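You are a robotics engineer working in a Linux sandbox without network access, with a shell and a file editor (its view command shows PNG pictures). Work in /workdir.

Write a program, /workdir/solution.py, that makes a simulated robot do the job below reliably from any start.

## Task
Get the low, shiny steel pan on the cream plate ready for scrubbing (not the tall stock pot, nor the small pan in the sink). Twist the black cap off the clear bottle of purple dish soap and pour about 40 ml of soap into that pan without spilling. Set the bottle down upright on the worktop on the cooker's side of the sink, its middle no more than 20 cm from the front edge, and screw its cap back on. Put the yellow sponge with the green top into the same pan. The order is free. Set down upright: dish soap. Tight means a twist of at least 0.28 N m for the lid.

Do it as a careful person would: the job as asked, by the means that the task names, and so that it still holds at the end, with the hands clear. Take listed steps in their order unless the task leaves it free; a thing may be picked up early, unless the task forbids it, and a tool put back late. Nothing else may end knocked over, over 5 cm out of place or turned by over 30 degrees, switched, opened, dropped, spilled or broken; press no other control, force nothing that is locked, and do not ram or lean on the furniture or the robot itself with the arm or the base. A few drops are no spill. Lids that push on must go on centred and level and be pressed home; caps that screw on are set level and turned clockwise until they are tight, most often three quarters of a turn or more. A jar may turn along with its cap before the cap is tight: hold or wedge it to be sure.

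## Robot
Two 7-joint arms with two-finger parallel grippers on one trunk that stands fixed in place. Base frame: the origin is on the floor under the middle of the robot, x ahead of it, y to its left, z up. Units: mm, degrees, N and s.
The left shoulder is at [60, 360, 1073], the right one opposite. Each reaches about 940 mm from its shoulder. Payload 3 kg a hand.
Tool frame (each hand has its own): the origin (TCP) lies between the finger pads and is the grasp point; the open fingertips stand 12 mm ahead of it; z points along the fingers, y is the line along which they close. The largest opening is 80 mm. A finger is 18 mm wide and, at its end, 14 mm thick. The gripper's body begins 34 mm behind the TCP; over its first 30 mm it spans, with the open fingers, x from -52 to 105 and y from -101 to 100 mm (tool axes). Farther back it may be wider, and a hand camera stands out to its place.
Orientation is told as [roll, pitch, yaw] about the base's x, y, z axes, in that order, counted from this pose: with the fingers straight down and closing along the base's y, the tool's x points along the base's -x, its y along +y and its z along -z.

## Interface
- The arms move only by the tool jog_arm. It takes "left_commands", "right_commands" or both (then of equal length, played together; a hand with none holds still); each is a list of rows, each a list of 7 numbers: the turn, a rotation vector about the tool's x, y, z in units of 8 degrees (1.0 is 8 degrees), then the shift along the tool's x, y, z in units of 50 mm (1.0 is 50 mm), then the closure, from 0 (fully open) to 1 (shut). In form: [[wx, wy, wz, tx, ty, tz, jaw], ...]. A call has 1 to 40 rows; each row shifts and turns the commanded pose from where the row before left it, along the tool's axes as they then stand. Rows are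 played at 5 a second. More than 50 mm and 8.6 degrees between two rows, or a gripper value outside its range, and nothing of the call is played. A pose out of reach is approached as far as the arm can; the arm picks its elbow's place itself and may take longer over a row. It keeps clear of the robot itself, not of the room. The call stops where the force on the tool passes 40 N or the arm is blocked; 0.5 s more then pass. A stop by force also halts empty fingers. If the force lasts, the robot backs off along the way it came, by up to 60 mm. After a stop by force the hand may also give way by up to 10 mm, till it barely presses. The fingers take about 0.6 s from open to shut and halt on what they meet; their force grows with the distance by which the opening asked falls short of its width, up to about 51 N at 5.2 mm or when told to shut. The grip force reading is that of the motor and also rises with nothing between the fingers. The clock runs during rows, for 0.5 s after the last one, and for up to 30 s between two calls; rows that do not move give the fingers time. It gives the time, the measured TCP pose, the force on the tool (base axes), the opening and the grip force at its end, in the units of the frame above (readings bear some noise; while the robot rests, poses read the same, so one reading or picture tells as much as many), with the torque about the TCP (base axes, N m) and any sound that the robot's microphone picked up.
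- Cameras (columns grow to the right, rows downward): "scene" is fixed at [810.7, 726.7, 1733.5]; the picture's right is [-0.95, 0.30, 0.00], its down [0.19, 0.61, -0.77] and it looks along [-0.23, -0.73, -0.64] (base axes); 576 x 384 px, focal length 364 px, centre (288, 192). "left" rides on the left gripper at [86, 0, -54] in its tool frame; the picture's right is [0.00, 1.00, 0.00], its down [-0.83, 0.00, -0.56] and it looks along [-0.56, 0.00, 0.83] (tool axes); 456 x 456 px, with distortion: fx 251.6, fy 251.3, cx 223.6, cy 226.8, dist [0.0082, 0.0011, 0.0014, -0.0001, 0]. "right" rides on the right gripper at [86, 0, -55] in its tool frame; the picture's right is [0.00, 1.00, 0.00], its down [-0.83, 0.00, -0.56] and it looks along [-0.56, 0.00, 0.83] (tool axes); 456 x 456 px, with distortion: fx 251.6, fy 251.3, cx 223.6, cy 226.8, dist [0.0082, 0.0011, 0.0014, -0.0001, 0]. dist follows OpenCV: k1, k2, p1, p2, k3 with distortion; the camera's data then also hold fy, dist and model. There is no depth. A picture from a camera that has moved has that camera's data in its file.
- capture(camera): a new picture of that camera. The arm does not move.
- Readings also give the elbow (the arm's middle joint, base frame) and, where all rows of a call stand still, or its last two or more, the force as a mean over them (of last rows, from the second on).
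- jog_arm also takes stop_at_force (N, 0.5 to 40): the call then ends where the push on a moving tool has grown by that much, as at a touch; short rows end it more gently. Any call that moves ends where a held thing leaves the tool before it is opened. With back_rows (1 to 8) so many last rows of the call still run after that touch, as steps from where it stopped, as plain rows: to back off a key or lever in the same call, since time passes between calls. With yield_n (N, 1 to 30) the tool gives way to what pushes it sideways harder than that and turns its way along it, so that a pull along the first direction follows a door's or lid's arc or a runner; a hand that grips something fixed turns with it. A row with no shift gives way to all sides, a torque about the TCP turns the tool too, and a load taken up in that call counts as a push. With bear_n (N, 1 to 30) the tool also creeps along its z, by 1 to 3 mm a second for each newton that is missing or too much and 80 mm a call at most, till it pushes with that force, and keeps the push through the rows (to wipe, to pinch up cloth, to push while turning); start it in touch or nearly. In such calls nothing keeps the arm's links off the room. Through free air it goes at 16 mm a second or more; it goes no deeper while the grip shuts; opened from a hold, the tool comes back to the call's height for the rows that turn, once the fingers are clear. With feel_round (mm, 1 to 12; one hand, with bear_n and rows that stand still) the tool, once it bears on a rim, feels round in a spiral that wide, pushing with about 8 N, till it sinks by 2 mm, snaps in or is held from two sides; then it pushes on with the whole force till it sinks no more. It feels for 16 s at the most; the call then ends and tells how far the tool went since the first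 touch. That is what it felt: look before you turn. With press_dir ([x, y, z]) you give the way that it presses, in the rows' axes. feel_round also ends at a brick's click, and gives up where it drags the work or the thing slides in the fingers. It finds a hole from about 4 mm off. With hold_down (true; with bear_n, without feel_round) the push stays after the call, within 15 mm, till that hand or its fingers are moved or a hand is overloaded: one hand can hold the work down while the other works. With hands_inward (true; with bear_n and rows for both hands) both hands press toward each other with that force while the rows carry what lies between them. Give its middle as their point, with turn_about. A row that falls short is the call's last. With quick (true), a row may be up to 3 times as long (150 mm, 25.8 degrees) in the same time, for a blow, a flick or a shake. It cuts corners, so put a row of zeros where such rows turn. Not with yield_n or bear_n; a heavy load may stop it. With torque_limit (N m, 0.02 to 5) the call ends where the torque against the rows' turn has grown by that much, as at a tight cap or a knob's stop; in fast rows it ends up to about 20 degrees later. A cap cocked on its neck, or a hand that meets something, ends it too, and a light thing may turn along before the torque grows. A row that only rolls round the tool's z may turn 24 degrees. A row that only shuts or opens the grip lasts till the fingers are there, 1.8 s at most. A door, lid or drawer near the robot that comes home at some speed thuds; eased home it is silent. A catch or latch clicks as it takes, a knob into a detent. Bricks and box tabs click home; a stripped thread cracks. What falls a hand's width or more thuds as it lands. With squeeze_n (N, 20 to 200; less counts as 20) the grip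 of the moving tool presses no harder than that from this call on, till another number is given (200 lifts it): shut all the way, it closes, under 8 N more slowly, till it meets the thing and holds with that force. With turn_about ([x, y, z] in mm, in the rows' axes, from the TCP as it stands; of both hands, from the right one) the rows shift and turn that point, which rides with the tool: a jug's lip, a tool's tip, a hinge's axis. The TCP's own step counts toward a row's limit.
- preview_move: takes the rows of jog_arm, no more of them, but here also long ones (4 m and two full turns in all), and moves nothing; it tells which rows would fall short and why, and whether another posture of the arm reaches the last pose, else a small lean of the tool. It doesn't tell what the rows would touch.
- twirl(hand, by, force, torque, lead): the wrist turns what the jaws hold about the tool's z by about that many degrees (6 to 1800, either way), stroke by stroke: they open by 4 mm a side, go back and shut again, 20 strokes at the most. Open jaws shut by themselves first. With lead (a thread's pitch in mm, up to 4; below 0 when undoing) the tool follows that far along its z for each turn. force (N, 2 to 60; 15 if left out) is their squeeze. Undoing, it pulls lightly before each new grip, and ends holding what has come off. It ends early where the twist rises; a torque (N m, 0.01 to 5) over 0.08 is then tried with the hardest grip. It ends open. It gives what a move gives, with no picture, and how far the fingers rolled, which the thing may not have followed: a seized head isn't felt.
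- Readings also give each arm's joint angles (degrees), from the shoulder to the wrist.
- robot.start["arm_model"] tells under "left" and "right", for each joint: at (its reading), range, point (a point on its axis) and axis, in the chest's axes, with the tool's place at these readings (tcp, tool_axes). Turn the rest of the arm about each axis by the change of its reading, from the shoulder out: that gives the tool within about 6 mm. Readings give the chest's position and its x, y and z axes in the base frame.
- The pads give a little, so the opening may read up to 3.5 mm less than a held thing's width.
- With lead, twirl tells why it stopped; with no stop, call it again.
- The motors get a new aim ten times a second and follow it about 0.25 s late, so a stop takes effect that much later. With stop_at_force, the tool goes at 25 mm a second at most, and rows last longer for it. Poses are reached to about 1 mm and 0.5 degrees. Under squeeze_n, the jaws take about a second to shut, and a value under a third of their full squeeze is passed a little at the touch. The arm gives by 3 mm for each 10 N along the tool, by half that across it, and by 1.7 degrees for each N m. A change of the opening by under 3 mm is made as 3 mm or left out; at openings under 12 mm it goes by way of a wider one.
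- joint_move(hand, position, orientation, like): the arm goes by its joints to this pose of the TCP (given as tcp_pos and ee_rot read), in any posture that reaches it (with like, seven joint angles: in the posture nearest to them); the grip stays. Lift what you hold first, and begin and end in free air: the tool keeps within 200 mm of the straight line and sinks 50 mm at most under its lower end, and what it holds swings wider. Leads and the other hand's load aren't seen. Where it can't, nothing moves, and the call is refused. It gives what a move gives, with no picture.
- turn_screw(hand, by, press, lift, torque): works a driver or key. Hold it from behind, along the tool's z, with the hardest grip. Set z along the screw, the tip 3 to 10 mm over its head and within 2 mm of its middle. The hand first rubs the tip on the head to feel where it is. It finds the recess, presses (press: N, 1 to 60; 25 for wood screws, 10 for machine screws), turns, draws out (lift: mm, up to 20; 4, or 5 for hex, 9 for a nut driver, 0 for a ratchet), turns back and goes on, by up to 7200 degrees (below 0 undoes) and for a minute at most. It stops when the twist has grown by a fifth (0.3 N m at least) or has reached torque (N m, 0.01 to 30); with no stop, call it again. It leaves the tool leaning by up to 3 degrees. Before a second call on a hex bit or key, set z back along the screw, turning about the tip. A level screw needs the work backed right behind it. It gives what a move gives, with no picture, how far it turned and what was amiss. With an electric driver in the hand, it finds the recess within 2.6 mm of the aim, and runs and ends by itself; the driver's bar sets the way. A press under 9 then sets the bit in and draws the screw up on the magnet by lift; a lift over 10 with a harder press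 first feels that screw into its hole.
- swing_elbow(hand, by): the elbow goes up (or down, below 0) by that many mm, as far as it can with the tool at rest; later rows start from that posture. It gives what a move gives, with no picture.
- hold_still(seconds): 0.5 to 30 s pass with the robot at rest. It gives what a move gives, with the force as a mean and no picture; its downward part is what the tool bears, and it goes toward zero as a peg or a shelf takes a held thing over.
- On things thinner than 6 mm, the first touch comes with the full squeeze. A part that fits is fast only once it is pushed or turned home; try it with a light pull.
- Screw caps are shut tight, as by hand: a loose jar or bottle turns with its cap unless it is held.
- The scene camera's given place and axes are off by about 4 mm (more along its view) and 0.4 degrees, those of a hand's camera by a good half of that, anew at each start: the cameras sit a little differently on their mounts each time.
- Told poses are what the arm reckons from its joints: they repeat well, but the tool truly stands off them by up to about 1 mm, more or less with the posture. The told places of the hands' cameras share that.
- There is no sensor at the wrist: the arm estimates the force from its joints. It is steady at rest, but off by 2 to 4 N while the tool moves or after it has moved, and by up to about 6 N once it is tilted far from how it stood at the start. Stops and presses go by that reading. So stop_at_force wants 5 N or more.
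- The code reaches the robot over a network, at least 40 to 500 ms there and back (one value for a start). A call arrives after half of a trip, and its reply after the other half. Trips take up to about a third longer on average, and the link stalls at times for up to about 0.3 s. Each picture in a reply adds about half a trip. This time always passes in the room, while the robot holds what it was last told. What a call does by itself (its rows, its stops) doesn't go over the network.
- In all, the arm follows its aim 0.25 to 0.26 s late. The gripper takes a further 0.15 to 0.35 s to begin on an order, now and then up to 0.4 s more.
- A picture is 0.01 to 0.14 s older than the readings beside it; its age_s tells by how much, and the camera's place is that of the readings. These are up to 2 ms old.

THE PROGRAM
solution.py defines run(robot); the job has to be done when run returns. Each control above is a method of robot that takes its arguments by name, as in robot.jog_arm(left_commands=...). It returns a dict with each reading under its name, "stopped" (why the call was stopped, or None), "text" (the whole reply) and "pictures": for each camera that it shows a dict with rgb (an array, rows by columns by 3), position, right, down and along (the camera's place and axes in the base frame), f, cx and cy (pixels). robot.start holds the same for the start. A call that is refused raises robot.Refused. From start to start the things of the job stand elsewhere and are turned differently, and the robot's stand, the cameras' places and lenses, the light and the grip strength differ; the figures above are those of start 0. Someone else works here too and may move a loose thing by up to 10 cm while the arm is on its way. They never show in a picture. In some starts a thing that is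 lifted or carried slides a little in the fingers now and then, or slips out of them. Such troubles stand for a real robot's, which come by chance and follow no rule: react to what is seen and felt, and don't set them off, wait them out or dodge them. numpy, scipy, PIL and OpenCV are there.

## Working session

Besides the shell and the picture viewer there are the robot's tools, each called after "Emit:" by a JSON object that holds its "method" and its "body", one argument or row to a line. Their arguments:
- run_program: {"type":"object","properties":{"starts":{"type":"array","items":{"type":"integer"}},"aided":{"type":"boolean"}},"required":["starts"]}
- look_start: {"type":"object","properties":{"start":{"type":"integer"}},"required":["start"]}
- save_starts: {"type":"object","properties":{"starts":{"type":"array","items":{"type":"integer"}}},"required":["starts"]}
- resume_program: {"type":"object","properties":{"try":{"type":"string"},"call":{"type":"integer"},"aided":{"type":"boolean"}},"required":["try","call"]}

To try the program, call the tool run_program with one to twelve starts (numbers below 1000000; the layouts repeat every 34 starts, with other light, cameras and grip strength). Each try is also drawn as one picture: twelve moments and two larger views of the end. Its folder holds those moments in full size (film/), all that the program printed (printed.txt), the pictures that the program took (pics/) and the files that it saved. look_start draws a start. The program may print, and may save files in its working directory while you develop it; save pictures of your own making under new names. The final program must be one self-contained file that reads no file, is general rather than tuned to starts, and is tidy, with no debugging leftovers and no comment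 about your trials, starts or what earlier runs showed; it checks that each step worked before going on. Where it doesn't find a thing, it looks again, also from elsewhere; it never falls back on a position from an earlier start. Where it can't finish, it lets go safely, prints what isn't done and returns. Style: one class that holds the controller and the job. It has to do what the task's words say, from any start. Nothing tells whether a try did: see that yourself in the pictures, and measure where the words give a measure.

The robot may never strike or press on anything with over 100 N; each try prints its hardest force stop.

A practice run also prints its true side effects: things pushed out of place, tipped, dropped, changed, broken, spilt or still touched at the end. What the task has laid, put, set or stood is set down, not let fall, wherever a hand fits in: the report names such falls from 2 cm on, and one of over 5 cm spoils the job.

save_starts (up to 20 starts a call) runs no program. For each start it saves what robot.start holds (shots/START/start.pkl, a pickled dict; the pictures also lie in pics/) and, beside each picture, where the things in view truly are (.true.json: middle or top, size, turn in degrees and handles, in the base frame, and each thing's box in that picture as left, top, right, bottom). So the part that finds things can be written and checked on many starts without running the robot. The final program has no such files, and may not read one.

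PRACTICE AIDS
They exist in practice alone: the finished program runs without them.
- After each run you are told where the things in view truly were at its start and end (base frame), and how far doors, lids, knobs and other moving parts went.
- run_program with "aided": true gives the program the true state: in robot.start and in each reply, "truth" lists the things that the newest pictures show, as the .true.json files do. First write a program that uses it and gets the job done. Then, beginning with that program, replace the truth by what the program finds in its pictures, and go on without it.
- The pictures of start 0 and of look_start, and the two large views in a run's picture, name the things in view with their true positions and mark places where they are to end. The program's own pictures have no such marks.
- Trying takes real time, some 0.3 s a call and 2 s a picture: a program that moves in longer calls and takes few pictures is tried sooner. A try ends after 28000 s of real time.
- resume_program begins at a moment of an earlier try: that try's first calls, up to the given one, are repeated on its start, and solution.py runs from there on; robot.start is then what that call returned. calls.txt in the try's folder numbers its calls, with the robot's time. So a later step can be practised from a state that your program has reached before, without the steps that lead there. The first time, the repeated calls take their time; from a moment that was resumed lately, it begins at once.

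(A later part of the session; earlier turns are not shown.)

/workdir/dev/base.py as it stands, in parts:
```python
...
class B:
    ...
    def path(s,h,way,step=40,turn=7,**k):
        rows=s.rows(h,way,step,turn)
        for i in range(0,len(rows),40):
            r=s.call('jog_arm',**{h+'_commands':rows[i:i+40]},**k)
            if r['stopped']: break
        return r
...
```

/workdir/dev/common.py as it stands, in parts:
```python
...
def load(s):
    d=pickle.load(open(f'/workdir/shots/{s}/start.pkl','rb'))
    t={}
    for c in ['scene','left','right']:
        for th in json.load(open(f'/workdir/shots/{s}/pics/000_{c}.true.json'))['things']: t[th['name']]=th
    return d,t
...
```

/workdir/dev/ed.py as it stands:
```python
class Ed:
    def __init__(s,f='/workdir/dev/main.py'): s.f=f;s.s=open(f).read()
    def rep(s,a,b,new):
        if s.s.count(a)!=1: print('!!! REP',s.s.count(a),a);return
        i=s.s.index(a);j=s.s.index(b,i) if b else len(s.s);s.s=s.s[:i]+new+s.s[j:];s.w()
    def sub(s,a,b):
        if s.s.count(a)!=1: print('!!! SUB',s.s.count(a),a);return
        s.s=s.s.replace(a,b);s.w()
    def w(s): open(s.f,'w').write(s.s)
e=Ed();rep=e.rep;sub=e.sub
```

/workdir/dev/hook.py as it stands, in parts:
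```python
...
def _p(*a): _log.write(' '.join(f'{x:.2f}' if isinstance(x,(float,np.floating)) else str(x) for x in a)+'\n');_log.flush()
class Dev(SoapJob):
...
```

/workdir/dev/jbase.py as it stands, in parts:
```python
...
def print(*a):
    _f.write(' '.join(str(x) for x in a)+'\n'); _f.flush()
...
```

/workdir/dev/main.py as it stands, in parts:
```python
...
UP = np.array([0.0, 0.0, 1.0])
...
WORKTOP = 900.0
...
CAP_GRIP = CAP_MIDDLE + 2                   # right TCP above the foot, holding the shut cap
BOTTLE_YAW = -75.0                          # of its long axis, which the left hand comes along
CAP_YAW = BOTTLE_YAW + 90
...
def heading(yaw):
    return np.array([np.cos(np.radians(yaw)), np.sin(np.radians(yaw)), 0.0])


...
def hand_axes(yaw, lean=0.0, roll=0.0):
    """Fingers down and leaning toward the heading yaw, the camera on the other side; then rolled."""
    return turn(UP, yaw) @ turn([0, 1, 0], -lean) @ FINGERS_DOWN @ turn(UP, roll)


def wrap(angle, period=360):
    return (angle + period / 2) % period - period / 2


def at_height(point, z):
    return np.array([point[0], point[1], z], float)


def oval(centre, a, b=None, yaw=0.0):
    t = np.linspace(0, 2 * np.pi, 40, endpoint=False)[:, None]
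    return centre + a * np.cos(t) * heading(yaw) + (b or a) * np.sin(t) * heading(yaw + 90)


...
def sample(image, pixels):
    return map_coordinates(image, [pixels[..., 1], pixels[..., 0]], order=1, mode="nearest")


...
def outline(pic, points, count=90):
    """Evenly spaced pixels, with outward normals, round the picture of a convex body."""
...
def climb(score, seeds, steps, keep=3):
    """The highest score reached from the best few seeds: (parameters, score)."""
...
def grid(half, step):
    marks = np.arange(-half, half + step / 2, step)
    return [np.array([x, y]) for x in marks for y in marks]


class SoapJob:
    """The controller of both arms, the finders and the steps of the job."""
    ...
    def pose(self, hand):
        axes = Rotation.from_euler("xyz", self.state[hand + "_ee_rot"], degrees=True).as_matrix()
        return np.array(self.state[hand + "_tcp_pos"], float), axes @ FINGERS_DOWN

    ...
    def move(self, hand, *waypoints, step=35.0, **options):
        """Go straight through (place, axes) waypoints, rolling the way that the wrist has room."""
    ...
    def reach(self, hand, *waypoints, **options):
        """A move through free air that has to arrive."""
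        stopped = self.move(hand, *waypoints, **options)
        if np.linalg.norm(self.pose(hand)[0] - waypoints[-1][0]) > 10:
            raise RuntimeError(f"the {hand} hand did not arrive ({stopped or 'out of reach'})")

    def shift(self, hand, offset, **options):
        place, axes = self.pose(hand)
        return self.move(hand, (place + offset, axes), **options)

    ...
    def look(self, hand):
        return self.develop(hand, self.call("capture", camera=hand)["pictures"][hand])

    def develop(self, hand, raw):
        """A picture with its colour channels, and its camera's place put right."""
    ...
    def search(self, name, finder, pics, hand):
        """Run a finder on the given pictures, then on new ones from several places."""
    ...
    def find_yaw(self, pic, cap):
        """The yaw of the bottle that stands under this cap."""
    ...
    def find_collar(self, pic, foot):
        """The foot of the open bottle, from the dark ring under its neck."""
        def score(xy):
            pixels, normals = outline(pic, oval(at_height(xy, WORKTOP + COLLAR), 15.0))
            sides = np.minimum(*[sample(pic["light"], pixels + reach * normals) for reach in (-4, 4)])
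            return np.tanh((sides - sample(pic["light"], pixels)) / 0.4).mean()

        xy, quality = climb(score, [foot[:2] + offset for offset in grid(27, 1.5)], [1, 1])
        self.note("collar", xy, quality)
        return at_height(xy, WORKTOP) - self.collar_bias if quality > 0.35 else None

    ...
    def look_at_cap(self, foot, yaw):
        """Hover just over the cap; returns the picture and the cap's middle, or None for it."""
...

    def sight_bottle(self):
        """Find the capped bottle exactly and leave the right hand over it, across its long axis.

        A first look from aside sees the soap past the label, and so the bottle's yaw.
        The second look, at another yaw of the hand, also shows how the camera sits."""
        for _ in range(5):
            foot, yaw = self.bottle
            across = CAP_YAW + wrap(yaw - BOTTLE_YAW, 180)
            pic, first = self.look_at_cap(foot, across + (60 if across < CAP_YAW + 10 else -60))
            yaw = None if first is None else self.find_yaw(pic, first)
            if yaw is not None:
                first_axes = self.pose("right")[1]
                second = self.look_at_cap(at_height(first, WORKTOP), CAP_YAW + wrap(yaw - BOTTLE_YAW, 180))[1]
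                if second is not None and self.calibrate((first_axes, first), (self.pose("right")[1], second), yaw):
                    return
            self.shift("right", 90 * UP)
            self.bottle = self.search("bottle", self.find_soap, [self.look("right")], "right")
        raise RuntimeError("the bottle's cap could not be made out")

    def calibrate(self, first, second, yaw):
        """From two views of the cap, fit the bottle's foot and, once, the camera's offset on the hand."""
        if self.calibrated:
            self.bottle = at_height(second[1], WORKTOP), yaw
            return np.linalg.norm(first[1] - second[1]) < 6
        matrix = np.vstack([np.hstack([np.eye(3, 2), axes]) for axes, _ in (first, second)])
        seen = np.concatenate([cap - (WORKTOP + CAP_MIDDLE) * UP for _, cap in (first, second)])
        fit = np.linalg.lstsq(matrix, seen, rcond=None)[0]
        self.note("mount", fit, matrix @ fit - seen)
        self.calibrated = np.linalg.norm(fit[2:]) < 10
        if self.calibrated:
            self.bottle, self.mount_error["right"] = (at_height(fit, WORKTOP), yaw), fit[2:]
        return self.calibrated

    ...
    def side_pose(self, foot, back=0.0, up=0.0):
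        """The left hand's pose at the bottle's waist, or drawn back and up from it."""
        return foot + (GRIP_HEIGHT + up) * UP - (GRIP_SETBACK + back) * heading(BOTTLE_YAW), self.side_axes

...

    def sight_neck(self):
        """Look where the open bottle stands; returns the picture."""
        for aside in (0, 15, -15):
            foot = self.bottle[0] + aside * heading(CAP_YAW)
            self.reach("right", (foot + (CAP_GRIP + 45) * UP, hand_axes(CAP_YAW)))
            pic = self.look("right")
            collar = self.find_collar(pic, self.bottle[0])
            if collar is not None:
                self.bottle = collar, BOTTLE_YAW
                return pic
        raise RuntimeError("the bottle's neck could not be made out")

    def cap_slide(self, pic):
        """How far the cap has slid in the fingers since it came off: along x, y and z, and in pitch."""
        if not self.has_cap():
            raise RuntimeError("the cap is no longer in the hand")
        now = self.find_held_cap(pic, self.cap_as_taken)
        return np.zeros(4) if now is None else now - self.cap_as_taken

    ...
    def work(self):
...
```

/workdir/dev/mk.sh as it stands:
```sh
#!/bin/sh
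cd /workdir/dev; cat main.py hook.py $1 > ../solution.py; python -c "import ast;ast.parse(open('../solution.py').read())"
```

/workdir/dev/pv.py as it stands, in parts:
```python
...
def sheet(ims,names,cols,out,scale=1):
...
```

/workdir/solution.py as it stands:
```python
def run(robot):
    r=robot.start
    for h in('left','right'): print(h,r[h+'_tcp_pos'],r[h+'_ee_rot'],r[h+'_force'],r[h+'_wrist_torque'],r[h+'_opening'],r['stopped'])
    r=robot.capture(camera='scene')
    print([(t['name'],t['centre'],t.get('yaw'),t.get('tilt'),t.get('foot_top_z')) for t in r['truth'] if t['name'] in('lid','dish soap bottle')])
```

Emit:
{"method": "resume_program", "body": {
  "try": "033_start33692",
  "call": 73,
  "aided": true
}}

```text
start 33692: the program ran to its end; ended at 161 s after 1 calls; force stops 0; side effects: dish soap is still touched; dish soap/cap is still touched; picture: runs/038_start33692/film.png
truly, at the start (base frame, mm): dish soap bottle middle [630.0, -180.0, 1051.0], turned -90.0 degrees; steel pan middle [845.0, 37.0, 956.0], turned -90.0 degrees; sink bench top [610.0, 80.0, 900.0], turned -90.0 degrees; sponge middle [564.0, 195.0, 916.0]; lid middle [630.0, -180.0, 1189.0], turned -90.0 degrees
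truly, at the end (base frame, mm): dish soap bottle middle [585.0, -183.0, 1052.0], turned -74.0 degrees; steel pan middle [845.0, 37.0, 956.0], turned -90.0 degrees; sink bench top [610.0, 80.0, 900.0], turned -90.0 degrees; sponge middle [564.0, 195.0, 916.0]; lid middle [606.0, -340.0, 1223.0], turned 128.0 degrees; spoon middle [675.0, -10.0, 904.0], turned -70.0 degrees; spoon middle [778.0, -150.0, 904.0], turned -28.0 degrees; dinner plate middle [843.0, 34.0, 912.0], turned -90.0 degrees; mug middle [941.0, -191.0, 953.0], turned -18.0 degrees; brown jar middle [835.0, -360.0, 815.0], turned -90.0 degrees; tap spout middle [935.0, -558.0, 1141.0], turned to 22.0 degrees (shut -70.0, open 70.0); cold tap middle [963.0, -450.0, 1052.0], turned to 0.0 degrees (shut 0.0, open 90.0)
truly, parts that move: tap spout turns from -70 (shut) to 70 (open) degrees: 22 at the start, 22 to 22 on the way, 22 at the end; cold tap turns from 0 (shut) to 90 (open) degrees: 0 at the start, 0 to 0 on the way, 0 at the end
left [581.3, -168.1, 1048.0] [144.2, -90.0, 140.9] [1.8, 1.8, 1.7] [0.08, -0.09, -0.61] 59.2 stopped in row 17 (left hand): the force on the tool changed by as much as was asked; the commanded pose now lies on the row's line, as far along as the tool got
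right [604.3, -340.9, 1239.1] [0.0, -0.1, 29.8] [-0.7, -1.3, 0.1] [-0.03, -0.03, -0.03] 32.2 stopped in row 17 (left hand): the force on the tool changed by as much as was asked; the commanded pose now lies on the row's line, as far along as the tool got
[('dish soap bottle', [585.0, -183.0, 1052.0], -74.0, 0, [900.0, 1203.0]), ('lid', [606.0, -340.0, 1223.0], 128.0, 0, [1206.0, 1240.0])]
```

```bash
cd /workdir; cp dev/final_v1.py solution.py; cat > dev/t10.py <<'E'
import sys,json,cv2,numpy as np
sys.path.insert(0,'/workdir/dev')
from main import *
class R: start={'right_ee_rot':[0,0,0],'right_tcp_pos':[0,0,0],'left_ee_rot':[0,0,0],'left_tcp_pos':[0,0,0]}
job=SoapJob(R())
def P(d,n,hand='right'):
    f=f'/workdir/runs/{d}/pics/{n}_{hand}'
    c=json.load(open(f+'.json'));c['rgb']=cv2.imread(f+'.png')[...,::-1].copy();return job.develop(hand,c)
def back(pic,uv,z):
    r=pic['along']+pic['right']*(uv[0]-pic['cx'])/pic['f']+pic['down']*(uv[1]-pic['cy'])/pic['f']
    return pic['position']+r*(z-pic['position'][2])/r[2]
if __name__=='__main__':
    d='033_start33692'
    for n,uv in(('055',(180,76)),('077',(179,76)),('080',(178,82)),('084',(183,86))): print(n,back(P(d,n),uv,1087))
    for n,uv in(('046',(228,220)),('095',(261,240)),('097',(265,229)),('099',(167,225)),('105',(168,223))): print(n,back(P(d,n),uv,1170))
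    ims=[cv2.resize(cv2.imread(f'/workdir/runs/{d}/pics/{n}_right.png')[0:250,0:300],None,fx=2,fy=2) for n in('073','077','080','084')]
    cv2.imwrite('/workdir/dev/sheet.png',np.vstack([np.hstack(ims[:2]),np.hstack(ims[2:])]))
E
python dev/t10.py
```

```text
055 [ 813.88547019   37.09561132 1087.        ]
077 [ 813.26253472   36.86897801 1087.        ]
080 [ 812.31231172   31.85909518 1087.        ]
084 [ 815.34502177   29.72686713 1087.        ]
046 [ 577.95521715 -180.89379182 1170.        ]
095 [ 585.60327796 -159.22594388 1170.        ]
097 [ 592.31982479 -155.95985134 1170.        ]
099 [ 573.83870727 -219.47157796 1170.        ]
105 [ 573.43818241 -219.39521417 1170.        ]
```

View /workdir/dev/sheet.png

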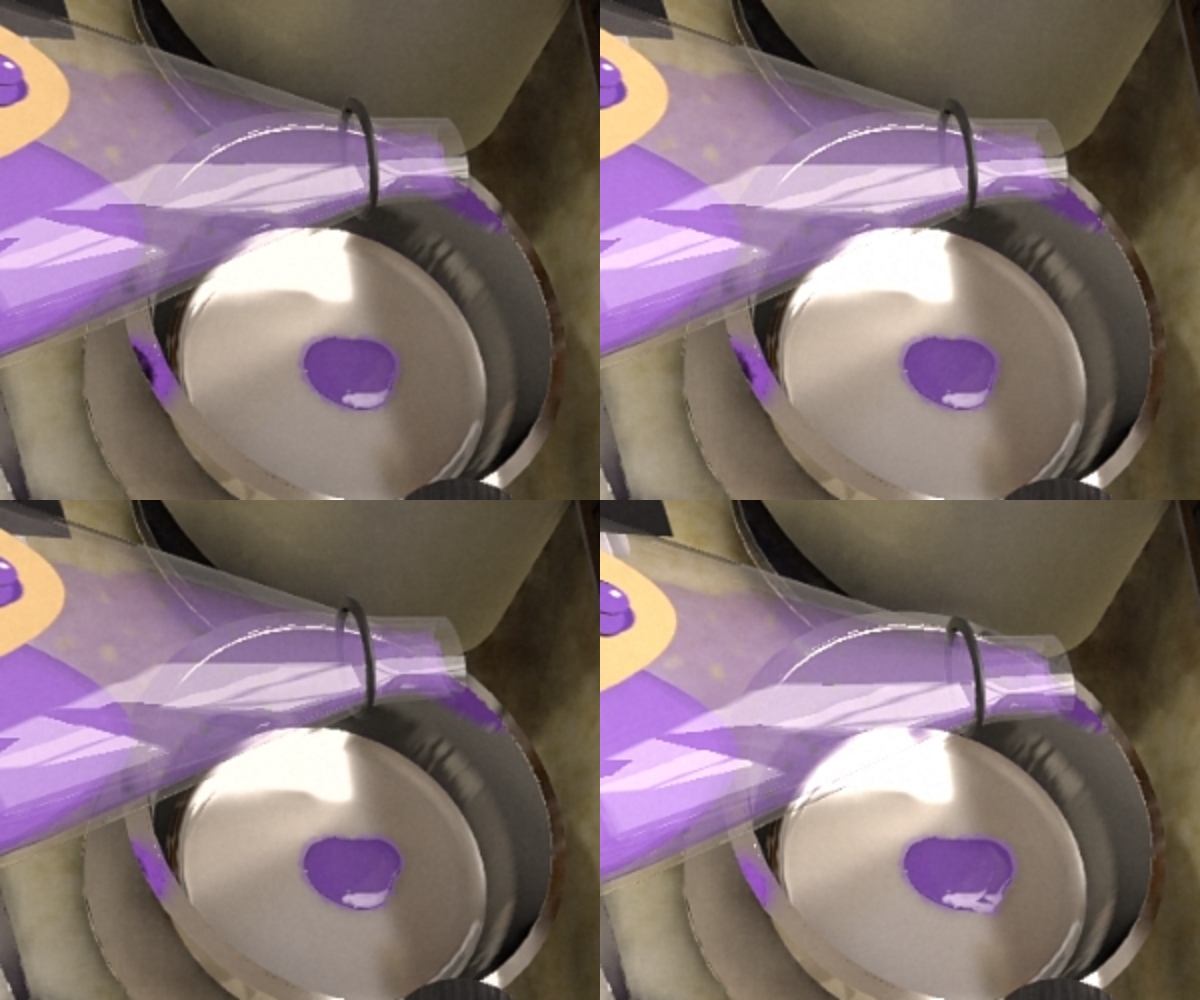

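```bash
cd /workdir; ls runs/033_start33692/film; python - <<'E'
import cv2,numpy as np
d='/workdir/runs/033_start33692'
ims=[cv2.resize(cv2.imread(f'{d}/pics/{n}_right.png')[40:300,110:370],None,fx=2.5,fy=2.5,interpolation=cv2.INTER_CUBIC) for n in('046','095','101','097','103','099')]
cv2.imwrite('/workdir/dev/sheet.png',np.vstack([np.hstack(ims[:3]),np.hstack(ims[3:])]))
E
grep -h -A3 "pour jog_arm l.*!!" runs/0[12]*/log.txt | grep -v "truth lid" | cut -c1-150 | grep -B1 -A1 "o=5[0-7]\." | head -80
```

```text
00_0s.png
01_11s.png
02_32s.png
03_46s.png
04_86s.png
05_99s.png
06_118s.png
07_133s.png
08_154s.png
09_172s.png
10_205s.png
11_223s.png
--
[38] pour jog_arm l t=101.5 p=[579.9, -120.6, 1088.5] r=[145.3, -89.6, 139.6] F=[-1.6, -2.0, 0.2] o=52.5 q=[  26   17    9  115  128   54 -146] !! sto
          truth dish soap bottle [584.0, -133.0, 1052.0] -74.00 1
--
--
[64] pour jog_arm l t=160.2 p=[576.4, -117.3, 1050.9] r=[177.1, -89.5, 107.7] F=[-1.6, -2.4, -2.9] o=55.4 q=[  26   20    9  116  129   57 -150] !! st
          truth dish soap bottle [584.0, -144.0, 1053.0] -75.00 3
--
--
[118] pour jog_arm l t=273.2 p=[577.7, -120.0, 1050.1] r=[-174.9, -89.9, 99.8] F=[-1.7, -1.1, -2.4] o=56.8 q=[  24   20   11  116  129   56 -150] !! s
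          truth dish soap bottle [584.0, -142.0, 1053.0] -75.00 2
--
--
[73] pour jog_arm l t=159.8 p=[578.5, -212.8, 1048.1] r=[116.3, -90.0, 168.3] F=[-3.9, 1.7, 2.7] o=57.2 q=[  27   30   18  101  132   46 -153] !! stop
          truth dish soap bottle [584.0, -234.0, 1052.0] -78.00 1
--
--
[46] pour jog_arm l t=133.4 p=[534.5, -118.3, 1052.0] r=[144.0, -89.5, 141.1] F=[1.7, 1.2, 2.0] o=55.9 q=[  27   15   10  123  133   57 -153] !! stopp
          truth dish soap bottle [541.0, -144.0, 1053.0] -75.00 3
--
--
[102] pour jog_arm l t=237.7 p=[534.9, -119.0, 1052.1] r=[-174.3, -89.2, 99.2] F=[0.5, 0.6, 2.5] o=53.2 q=[  27   15   11  123  133   57 -153] !! stop
          truth dish soap bottle [544.0, -152.0, 1054.0] -75.00 4
--
--
[38] pour jog_arm l t=105.0 p=[531.6, -121.1, 1093.5] r=[134.2, -89.8, 150.7] F=[1.3, 2.2, 2.3] o=50.5 q=[  31   10    7  123  132   54 -148] !! stopp
          truth dish soap bottle [535.0, -133.0, 1052.0] -75.00 0
--
--
[89] pour jog_arm l t=201.0 p=[528.4, -115.5, 1048.5] r=[-170.2, -89.8, 95.0] F=[0.5, 1.4, 2.5] o=56.2 q=[  29   14    9  125  134   58 -153] !! stopp
          truth dish soap bottle [535.0, -139.0, 1052.0] -74.00 1
--
--
[47] pour jog_arm l t=134.7 p=[629.2, -170.0, 1049.0] r=[149.7, -89.6, 135.1] F=[0.7, -3.5, -0.1] o=57.3 q=[  19   32   20   98  124   47 -148] !! sto
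          truth dish soap bottle [635.0, -190.0, 1052.0] -75.00 2
--
--
[80] pour jog_arm l t=165.0 p=[636.1, -120.8, 1050.1] r=[161.0, -89.4, 124.0] F=[1.1, -0.9, 1.3] o=56.6 q=[  22   28   11  105  124   55 -146] !! stop
          truth dish soap bottle [642.0, -144.0, 1053.0] -75.00 2
--
--
[53] pour jog_arm l t=136.4 p=[578.6, -169.9, 1050.9] r=[-173.8, -89.8, 98.4] F=[2.5, -1.8, 0.2] o=56.4 q=[  20   26   21  108  130   49 -152] !! stop
          truth dish soap bottle [585.0, -193.0, 1053.0] -75.00 3
--
--
[86] pour jog_arm l t=199.7 p=[579.9, -169.9, 1052.7] r=[171.2, -89.3, 113.9] F=[1.1, -1.4, 0.5] o=54.3 q=[  20   26   21  108  130   49 -153] !! stop
          truth dish soap bottle [588.0, -199.0, 1054.0] -75.00 5
--
--
[94] pour jog_arm l t=232.3 p=[573.3, -165.4, 1048.9] r=[-176.8, -89.7, 101.6] F=[1.1, 2.0, -2.1] o=57.5 q=[  25   24   15  110  131   51 -152] !! sto
          truth dish soap bottle [580.0, -184.0, 1052.0] -75.00 1
--
--
[91] pour jog_arm l t=176.7 p=[528.7, -218.3, 1049.7] r=[173.9, -89.4, 111.1] F=[3.5, 2.7, -1.7] o=55.8 q=[  29   25   19  108  139   47 -158] !! stop
          truth dish soap bottle [536.0, -243.0, 1053.0] -75.00 2
```

View /workdir/dev/sheet.png

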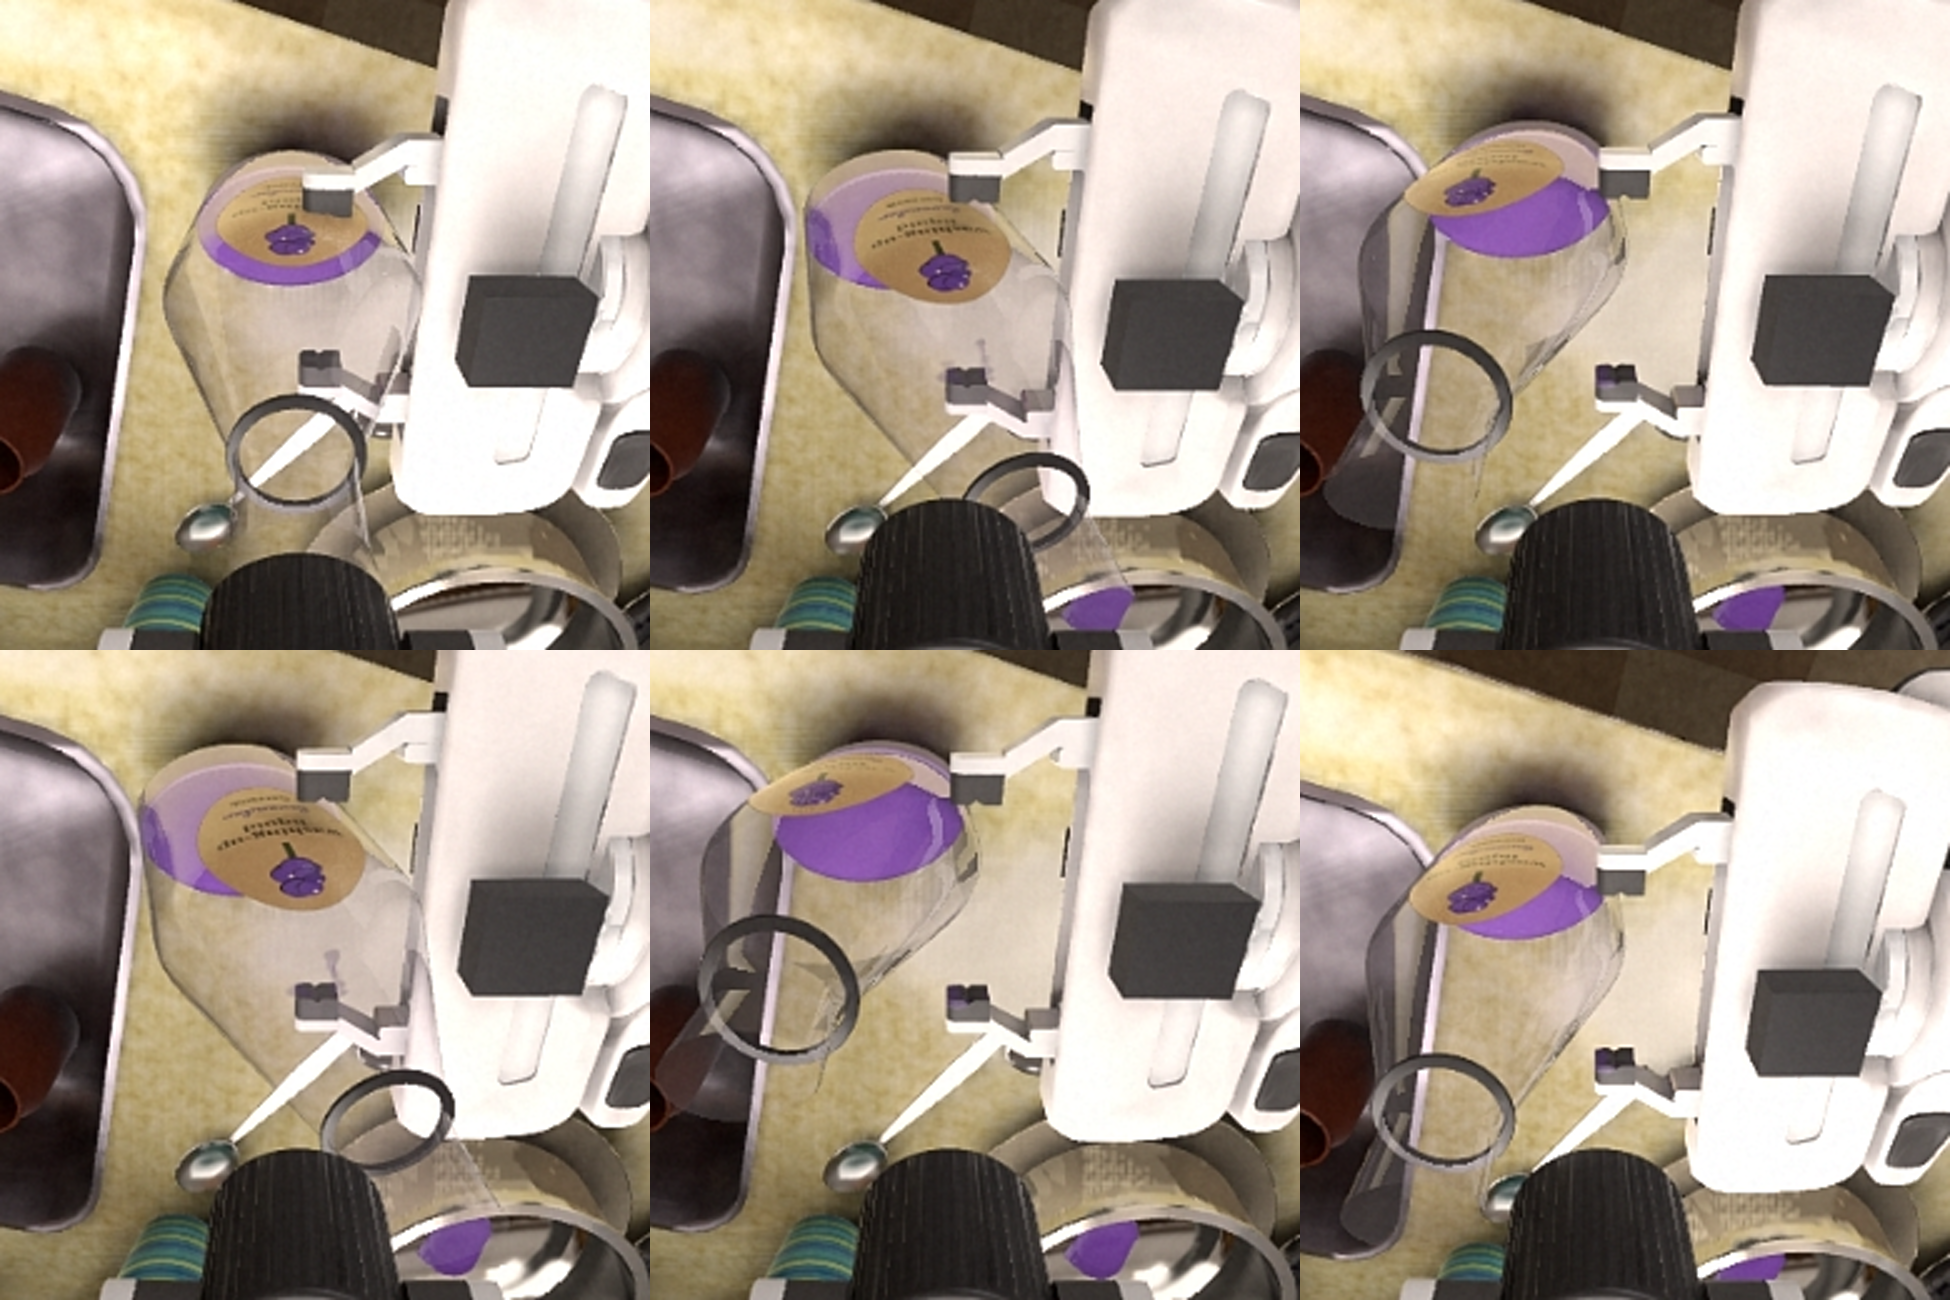

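```bash
cd /workdir; for s in 28587 32671 27566; do echo $s; python - <<E
L=[l.split() for l in open('/workdir/runs/033_start$s/calls.txt')]
t=0;o=[]
for l in L:
    o.append(f"{l[0]}{l[3][0] if l[3]!='twirl' else 'TW'}:{float(l[1])-t:.1f}"+(' '.join(l[4:])));t=float(l[1])
print(' '.join(o[:45]),'...',' '.join(o[-45:]))
E
done
cat > dev/t11.py <<'E'
from t10 import *
import glob,pickle,time
def collar(pic,foot,half,step=1.5):
    def score(xy):
        pixels, normals = outline(pic, oval(at_height(xy, WORKTOP + COLLAR), 15.0))
        sides = np.minimum(*[sample(pic["light"], pixels + reach * normals) for reach in (-4, 4)])
        return np.tanh((sides - sample(pic["light"], pixels)) / 0.4).mean()
    seeds=[foot[:2] + o for o in grid(half,step)]
    xy,q=climb(score,seeds,[1,1])
    far=[s for s in seeds if np.linalg.norm(s-xy)>12]
    xy2,q2=climb(score,far,[1,1],keep=2)
    return xy.round(1),round(q,2),xy2.round(1),round(q2,2)
for n in '046 095 097 099 101 103 105'.split():
    t=time.time();print(n,*collar(P('033_start33692',n),np.array([583,-183,900.]),51),round(time.time()-t,1))
r=[]
for f in sorted(glob.glob('/workdir/runs/02[0-6]*/c*sight_neck.pkl'))[::3]:
    d=pickle.load(open(f,'rb'));pic=job.develop('right',d['pic'])
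    a=collar(pic,d['bottle'][0],51);r.append((a[1],a[3],round(np.linalg.norm(a[0]-d['bottle'][0][:2]))))
print([tuple(map(float,x)) for x in r])
E
cd dev; python t11.py
```

```text
28587
1j:2.6 2j:3.1 3j:1.0 4c:0.1 5j:3.1 6c:0.1 7j:1.4 8j:2.4 9j:1.4 10j:1.2 11j:1.5 12j:1.4 13j:1.0 14j:2.5 15c:0.1 16j:3.1 17c:0.1 18j:4.8 19c:0.2 20j:3.7 21j:4.5 22j:1.4 23j:1.7 24j:1.0 25c:0.1 26j:1.8 27j:1.7 28j:1.7 29j:0.8 30c:0.2 31j:1.8 32j:2.2 33TW:32.3 34j:1.7 35j:5.8 36c:0.1 37j:2.1 38j:1.4 39j:2.3 40j:5.8 41c:0.1 42j:4.0 43c:0.1 44j:1.8 45h:2.1 ... 75h:2.6 76j:3.1 77j:5.7 78j:2.8 79j:4.3 80j:1.2 81j:2.4 82c:0.1 83j:5.3 84c:0.2 85j:3.7 86j:0.8 87j:1.8 88j:1.6 89c:0.2 90j:1.7 91j:1.8 92j:6.2 93j:1.3 94TW:37.5 95j:1.2 96j:1.3 97j:2.7 98c:0.1 99j:1.7 100j:2.4 101j:0.8 102j:1.1 103j:1.8 104j:3.9 105j:2.4 106c:0.2 107j:0.9 108j:2.3 109j:1.4 110j:1.6 111c:0.2 112j:8.5 113c:0.1 114j:1.7 115j:3.8 116j:1.3 117j:2.1 118c:0.2 119j:2.8
32671
1j:2.4 2j:2.2 3j:1.0 4c:0.1 5j:2.9 6c:0.1 7j:1.3 8j:2.3 9j:1.5 10j:1.6 11j:1.4 12j:1.4 13j:0.9 14j:2.2 15c:0.1 16j:3.2 17c:0.1 18j:4.7 19c:0.1 20j:3.6 21j:4.3 22j:1.4 23j:1.6 24j:0.9 25c:0.2 26j:1.7 27j:1.7 28j:1.6 29j:0.8 30c:0.1 31j:1.6 32j:2.2 33TW:32.5 34j:1.5 35j:6.0 36c:0.1 37j:2.2 38j:1.3 39j:2.2 40j:5.1 41c:0.1 42j:4.1 43c:0.1 44j:1.6 45h:2.1 ... 78h:2.6 79j:3.1 80j:4.7 81j:3.0 82j:4.3 83j:1.2 84j:1.5 85c:0.1 86j:4.3 87c:0.1 88j:3.5 89j:0.8 90j:1.7 91j:1.6 92c:0.0 93j:1.5 94j:3.3 95j:1.2 96j:1.0 97TW:38.0 98j:1.2 99j:1.2 100j:2.6 101c:0.0 102j:1.6 103j:2.5 104j:0.8 105j:1.2 106j:1.8 107j:3.4 108j:2.6 109c:0.1 110j:1.0 111j:2.1 112j:1.2 113j:1.6 114c:0.2 115j:6.2 116c:0.1 117j:1.6 118j:3.8 119j:1.1 120j:2.0 121c:0.1 122j:2.0
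27566
1j:3.1 2j:2.5 3j:1.2 4c:0.2 5j:3.1 6c:0.1 7j:1.4 8j:2.4 9j:1.5 10j:1.7 11j:1.5 12j:1.9 13j:1.1 14j:2.5 15c:0.2 16j:3.2 17c:0.1 18j:4.8 19c:0.2 20j:3.8 21j:4.5 22j:1.5 23j:1.7 24j:1.2 25c:0.2 26j:1.8 27j:1.7 28j:1.8 29j:0.9 30c:0.1 31j:1.9 32j:2.2 33TW:31.3 34j:1.6 35j:5.9 36c:0.2 37j:2.0 38j:1.5 39j:2.3 40j:5.1 41c:0.1 42j:4.0 43c:0.2 44j:1.8 45h:2.2 ... 79c:0.2 80j:1.0 81h:2.6 82j:3.2 83j:4.8 84j:3.1 85j:4.4 86j:1.1 87j:1.6 88c:0.2 89j:4.5 90c:0.2 91j:3.5 92j:0.9 93j:1.8 94j:1.7 95c:0.2 96j:1.5 97j:3.7 98TW:27.9 99j:1.2 100j:1.3 101j:1.5 102c:0.2 103j:1.7 104j:2.4 105j:0.9 106j:1.1 107j:1.9 108j:3.9 109j:3.1 110c:0.1 111j:1.2 112j:2.2 113j:1.5 114j:1.7 115c:0.1 116j:6.5 117c:0.2 118j:2.5 119j:3.9 120j:1.3 121j:2.1 122c:0.1 123j:3.0
046 [ 579.  -180.4] 0.5 [ 612.3 -187.2] 0.11 0.9
095 [ 588.6 -159.2] 0.2 [ 558.1 -132.9] 0.03 0.9
097 [ 594.8 -154.3] 0.12 [ 558.7 -199.9] 0.04 0.9
099 [ 573.7 -219.8] 0.21 [ 537.2 -213.2] 0.08 0.9
101 [ 594. -152.] 0.04 [ 613.2 -188.9] 0.04 0.9
103 [ 575.3 -219.3] 0.17 [ 551.5 -187. ] 0.04 0.9
105 [ 574.  -219.8] 0.2 [ 537.5 -212.8] 0.07 0.9
[(0.52, 0.06, 4.0), (0.54, 0.05, 3.0), (0.62, 0.04, 3.0), (0.45, 0.14, 4.0), (0.63, 0.11, 3.0), (0.66, 0.07, 3.0), (0.66, 0.09, 2.0), (0.7, 0.05, 3.0), (0.64, 0.04, 7.0), (0.69, 0.15, 1.0), (0.55, 0.09, 3.0), (0.56, 0.08, 2.0), (0.69, 0.09, 3.0), (0.62, 0.15, 2.0), (0.51, 0.09, 3.0), (0.65, 0.08, 3.0), (0.66, 0.15, 3.0), (0.61, 0.18, 2.0), (0.63, 0.17, 2.0), (0.64, 0.16, 1.0), (0.66, 0.1, 5.0), (0.62, 0.07, 6.0), (0.61, 0.07, 4.0)]
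```

```bash
cd /workdir; cat > solution.py <<'E'
import re
def run(robot):
    r=robot.start
    h='right';print(h,r[h+'_tcp_pos'],r[h+'_ee_rot'],r[h+'_force'],r[h+'_opening'],r['stopped'],re.findall(r'fingers rolled.*|strokes.*',r['text']))
    r=robot.capture(camera='right')
    print([(t['name'],t['centre'],t.get('yaw'),t.get('tilt'),t.get('foot_top_z')) for t in r['truth'] if t['name'] in('lid','dish soap bottle')])
E
```

```text
(no output)
```

Emit:
{"method": "resume_program", "body": {
  "try": "033_start33692",
  "call": 75,
  "aided": true
}}

```text
start 33692: the program ran to its end; ended at 164 s after 1 calls; force stops 0; side effects: dish soap/cap is still touched; picture: runs/039_start33692/film.png
truly, at the start (base frame, mm): dish soap bottle middle [630.0, -180.0, 1051.0], turned -90.0 degrees; steel pan middle [845.0, 37.0, 956.0], turned -90.0 degrees; sink bench top [610.0, 80.0, 900.0], turned -90.0 degrees; sponge middle [564.0, 195.0, 916.0]; lid middle [630.0, -180.0, 1189.0], turned -90.0 degrees
truly, at the end (base frame, mm): dish soap bottle middle [585.0, -183.0, 1052.0], turned -74.0 degrees; steel pan middle [845.0, 37.0, 956.0], turned -90.0 degrees; sink bench top [610.0, 80.0, 900.0], turned -90.0 degrees; sponge middle [564.0, 195.0, 916.0]; lid middle [585.0, -182.0, 1220.0], turned 114.0 degrees; spoon middle [675.0, -10.0, 904.0], turned -70.0 degrees; spoon middle [778.0, -150.0, 904.0], turned -28.0 degrees; dinner plate middle [843.0, 34.0, 912.0], turned -90.0 degrees; mug middle [941.0, -191.0, 953.0], turned -18.0 degrees; brown jar middle [835.0, -360.0, 815.0], turned -90.0 degrees
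truly, parts that move: tap spout turns from -70 (shut) to 70 (open) degrees: 22 at the start, 22 to 22 on the way, 22 at the end; cold tap turns from 0 (shut) to 90 (open) degrees: 0 at the start, 0 to 0 on the way, 0 at the end
right [583.9, -182.4, 1236.2] [0.1, -0.2, 15.3] [0.7, -1.4, 2.0] 32.2 None []
[('dish soap bottle', [585.0, -183.0, 1051.0], -74.0, 0, [900.0, 1203.0]), ('lid', [585.0, -182.0, 1220.0], 114.0, 0, [1203.0, 1237.0])]
```

Emit:
{"method": "resume_program", "body": {
  "try": "033_start28587",
  "call": 92,
  "aided": true
}}

```text
start 28587: the program ran to its end; ended at 196 s after 1 calls; force stops 1, the hardest at 40 N; side effects: dish soap is still touched; dish soap/cap is still touched; picture: runs/040_start28587/film.png
truly, at the start (base frame, mm): dish soap bottle middle [561.0, -179.0, 1051.0], turned -66.0 degrees; steel pan middle [795.0, 37.0, 956.0], turned -90.0 degrees; sink bench top [560.0, 80.0, 900.0], turned -90.0 degrees; sponge middle [492.0, 131.0, 916.0]; lid middle [561.0, -179.0, 1189.0], turned -66.0 degrees
truly, at the end (base frame, mm): dish soap bottle middle [539.0, -184.0, 1052.0], turned -76.0 degrees; steel pan middle [795.0, 37.0, 956.0], turned -90.0 degrees; sink bench top [560.0, 80.0, 900.0], turned -90.0 degrees; sponge middle [492.0, 131.0, 916.0]; lid middle [538.0, -184.0, 1195.0], turned 106.0 degrees; spoon middle [625.0, -10.0, 904.0], turned -70.0 degrees; spoon middle [728.0, -150.0, 904.0], turned -28.0 degrees; dinner plate middle [793.0, 34.0, 912.0], turned -90.0 degrees; mug middle [891.0, -191.0, 953.0], turned -18.0 degrees; brown jar middle [785.0, -360.0, 815.0], turned -90.0 degrees
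truly, parts that move: cold tap turns from 0 (shut) to 90 (open) degrees: 0 at the start, 0 to 0 on the way, 0 at the end; tap spout turns from -70 (shut) to 70 (open) degrees: 22 at the start, 22 to 22 on the way, 22 at the end; sink window lock turns from 0 (shut) to 90 (open) degrees: 0 at the start, 0 to 0 on the way, 0 at the end
right [537.3, -184.4, 1193.8] [-0.4, 0.0, 14.8] [1.7, -1.2, -5.0] 32.8 stopped in row 2 (left hand): the force on the tool passed its limit at 40 N (the readings are from after the stop); the commanded pose is now the measured one []
[('dish soap bottle', [538.0, -184.0, 1052.0], -76.0, 0, [900.0, 1204.0]), ('lid', [538.0, -184.0, 1193.0], 106.0, 0, [1176.0, 1210.0])]
```

Emit:
{"method": "resume_program", "body": {
  "try": "033_start32671",
  "call": 94,
  "aided": true
}}

```text
start 32671: the program ran to its end; ended at 186 s after 1 calls; force stops 1, the hardest at 40 N; side effects: dish soap is still touched; dish soap/cap is still touched; picture: runs/041_start32671/film.png
truly, at the start (base frame, mm): dish soap bottle middle [680.0, -130.0, 1051.0], turned -90.0 degrees; steel pan middle [895.0, 87.0, 956.0], turned -90.0 degrees; sink bench top [660.0, 130.0, 900.0], turned -90.0 degrees; sponge middle [620.0, 232.0, 916.0]; lid middle [680.0, -130.0, 1189.0], turned -90.0 degrees
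truly, at the end (base frame, mm): dish soap bottle middle [628.0, -131.0, 1052.0], turned -74.0 degrees; steel pan middle [895.0, 87.0, 956.0], turned -90.0 degrees; sink bench top [660.0, 130.0, 900.0], turned -90.0 degrees; sponge middle [620.0, 232.0, 916.0]; lid middle [628.0, -131.0, 1195.0], turned 107.0 degrees; spoon middle [725.0, 40.0, 904.0], turned -70.0 degrees; spoon middle [828.0, -100.0, 904.0], turned -28.0 degrees; dinner plate middle [893.0, 84.0, 912.0], turned -90.0 degrees; mug middle [991.0, -141.0, 953.0], turned -18.0 degrees; brown jar middle [885.0, -310.0, 815.0], turned -90.0 degrees
truly, parts that move: cold tap turns from 0 (shut) to 90 (open) degrees: 0 at the start, 0 to 0 on the way, 0 at the end; tap spout turns from -70 (shut) to 70 (open) degrees: 22 at the start, 22 to 22 on the way, 22 at the end; sink window lock turns from 0 (shut) to 90 (open) degrees: 0 at the start, 0 to 0 on the way, 0 at the end
right [628.8, -130.8, 1194.2] [-0.2, -0.3, 14.8] [-0.4, -0.2, -0.3] 33.0 stopped in row 14 (left hand): the force on the tool passed its limit at 40 N (the readings are from after the stop); the commanded pose is now the measured one []
[('dish soap bottle', [628.0, -131.0, 1052.0], -74.0, 0, [900.0, 1203.0]), ('lid', [628.0, -131.0, 1194.0], 107.0, 0, [1177.0, 1211.0])]
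```

```bash
cd /workdir/dev; python - <<'E'
from ed import *
rep('''    def sight_bottle(self):''','''    def calibrate(self''','''    def sight_bottle(self):
        """Find the capped bottle exactly and leave the right hand over it.

        A first look from aside sees the soap past the label, and so the bottle's yaw.
        The second look, at another yaw of the hand, also shows how the camera sits.
        Both face away from the sink, where the black cap does not stand out."""
        for anew in (0, 20, -15, 35, 10):
            foot, yaw = self.bottle
            across = CAP_YAW + wrap(yaw - BOTTLE_YAW, 180)
            aside = across + (60 if across < CAP_YAW + 25 else -60) + anew
            pic, first = self.look_at_cap(foot, aside)
            yaw = None if first is None else self.find_yaw(pic, first)
            if yaw is not None:
                first_axes = self.pose("right")[1]
                second = self.look_at_cap(at_height(first, WORKTOP), aside + (60 if aside < 40 else -60))[1]
                if second is not None and self.calibrate((first_axes, first), (self.pose("right")[1], second), yaw):
                    return
            self.shift("right", 90 * UP)
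            self.bottle = self.search("bottle", self.find_soap, [self.look("right")], "right")
        raise RuntimeError("the bottle's cap could not be made out")

''')
rep('''    def sight_neck(self):''','''    def cap_slide(self''','''    def sight_neck(self):
        """Look where the open bottle stands, from so high that a cap sunk in the fingers clears it."""
        for ahead, outward in ((0, 0), (15, 25), (0, -25), (-15, 40)):
            foot = self.bottle[0] + ahead * heading(CAP_YAW) + outward * heading(BOTTLE_YAW)
            self.reach("right", (foot + (CAP_GRIP + 70) * UP, hand_axes(CAP_YAW)))
            pic = self.look("right")
            collar = self.find_collar(pic, self.bottle[0])
            if collar is not None:
                self.bottle = collar, BOTTLE_YAW
                return pic
        raise RuntimeError("the bottle's neck could not be made out")

''')
sub('for offset in grid(27, 1.5)]','for offset in grid(45, 1.5)]')
E
cat > x6.py <<'E'
class Dev2(Dev):
    done=False
    def pour(s):
        Dev.pour(s)
        if not s.done and int(s.robot.start['left_tcp_pos'][0]*10)%2==0:
            s.done=True;print('displaced set-down')
            s.move('left',s.side_pose(s.spot,up=20),s.side_pose(s.spot+[-4,-34,0],up=20),step=10)
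            s.move("left", s.side_pose(s.spot+[-4,-34,0], up=-6), step=3, stop_at_force=10)
def run(robot):
    job=Dev2(robot)
    try: job.work()
    except Exception as e:
        _p(_tb.format_exc());print('FAILED',repr(e)[:300])
E
sh mk.sh x6.py; awk 'length>120{print FILENAME": "FNR": "length}' main.py
```

```text
main.py: 423: 122
```

```bash
cd /workdir; python - <<'E'
import glob,re,collections,numpy as np
B=collections.defaultdict(list)
for f in sorted(glob.glob('runs/01[3-9]*/log.txt')+glob.glob('runs/02*/log.txt')):
    yaw=None
    for l in open(f):
        m=re.search(r'look_at_cap jog_arm r .* r=\[[-\d.]+, [-\d.]+, ([-\d.]+)\]',l)
        if m: yaw=float(m[1])
        m=re.match(r' +cap \[.*\] ([\d.]+)',l)
        if m and yaw is not None: B[int(round(yaw/15)*15)].append(float(m[1]))
for k in sorted(B): print(k,len(B[k]),np.round(np.percentile(B[k],[0,10,50,100]),2))
E
```

```text
-75 1 [0.42 0.42 0.42 0.42]
-30 8 [0.17 0.22 0.44 0.57]
-15 8 [0.5  0.53 0.54 0.59]
0 34 [0.18 0.51 0.64 0.69]
15 192 [0.58 0.62 0.66 0.77]
30 12 [0.59 0.64 0.64 0.72]
45 8 [0.53 0.55 0.58 0.66]
60 28 [0.28 0.56 0.6  0.64]
75 58 [0.23 0.57 0.6  0.63]
90 6 [0.57 0.57 0.58 0.61]
105 1 [0.59 0.59 0.59 0.59]
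```

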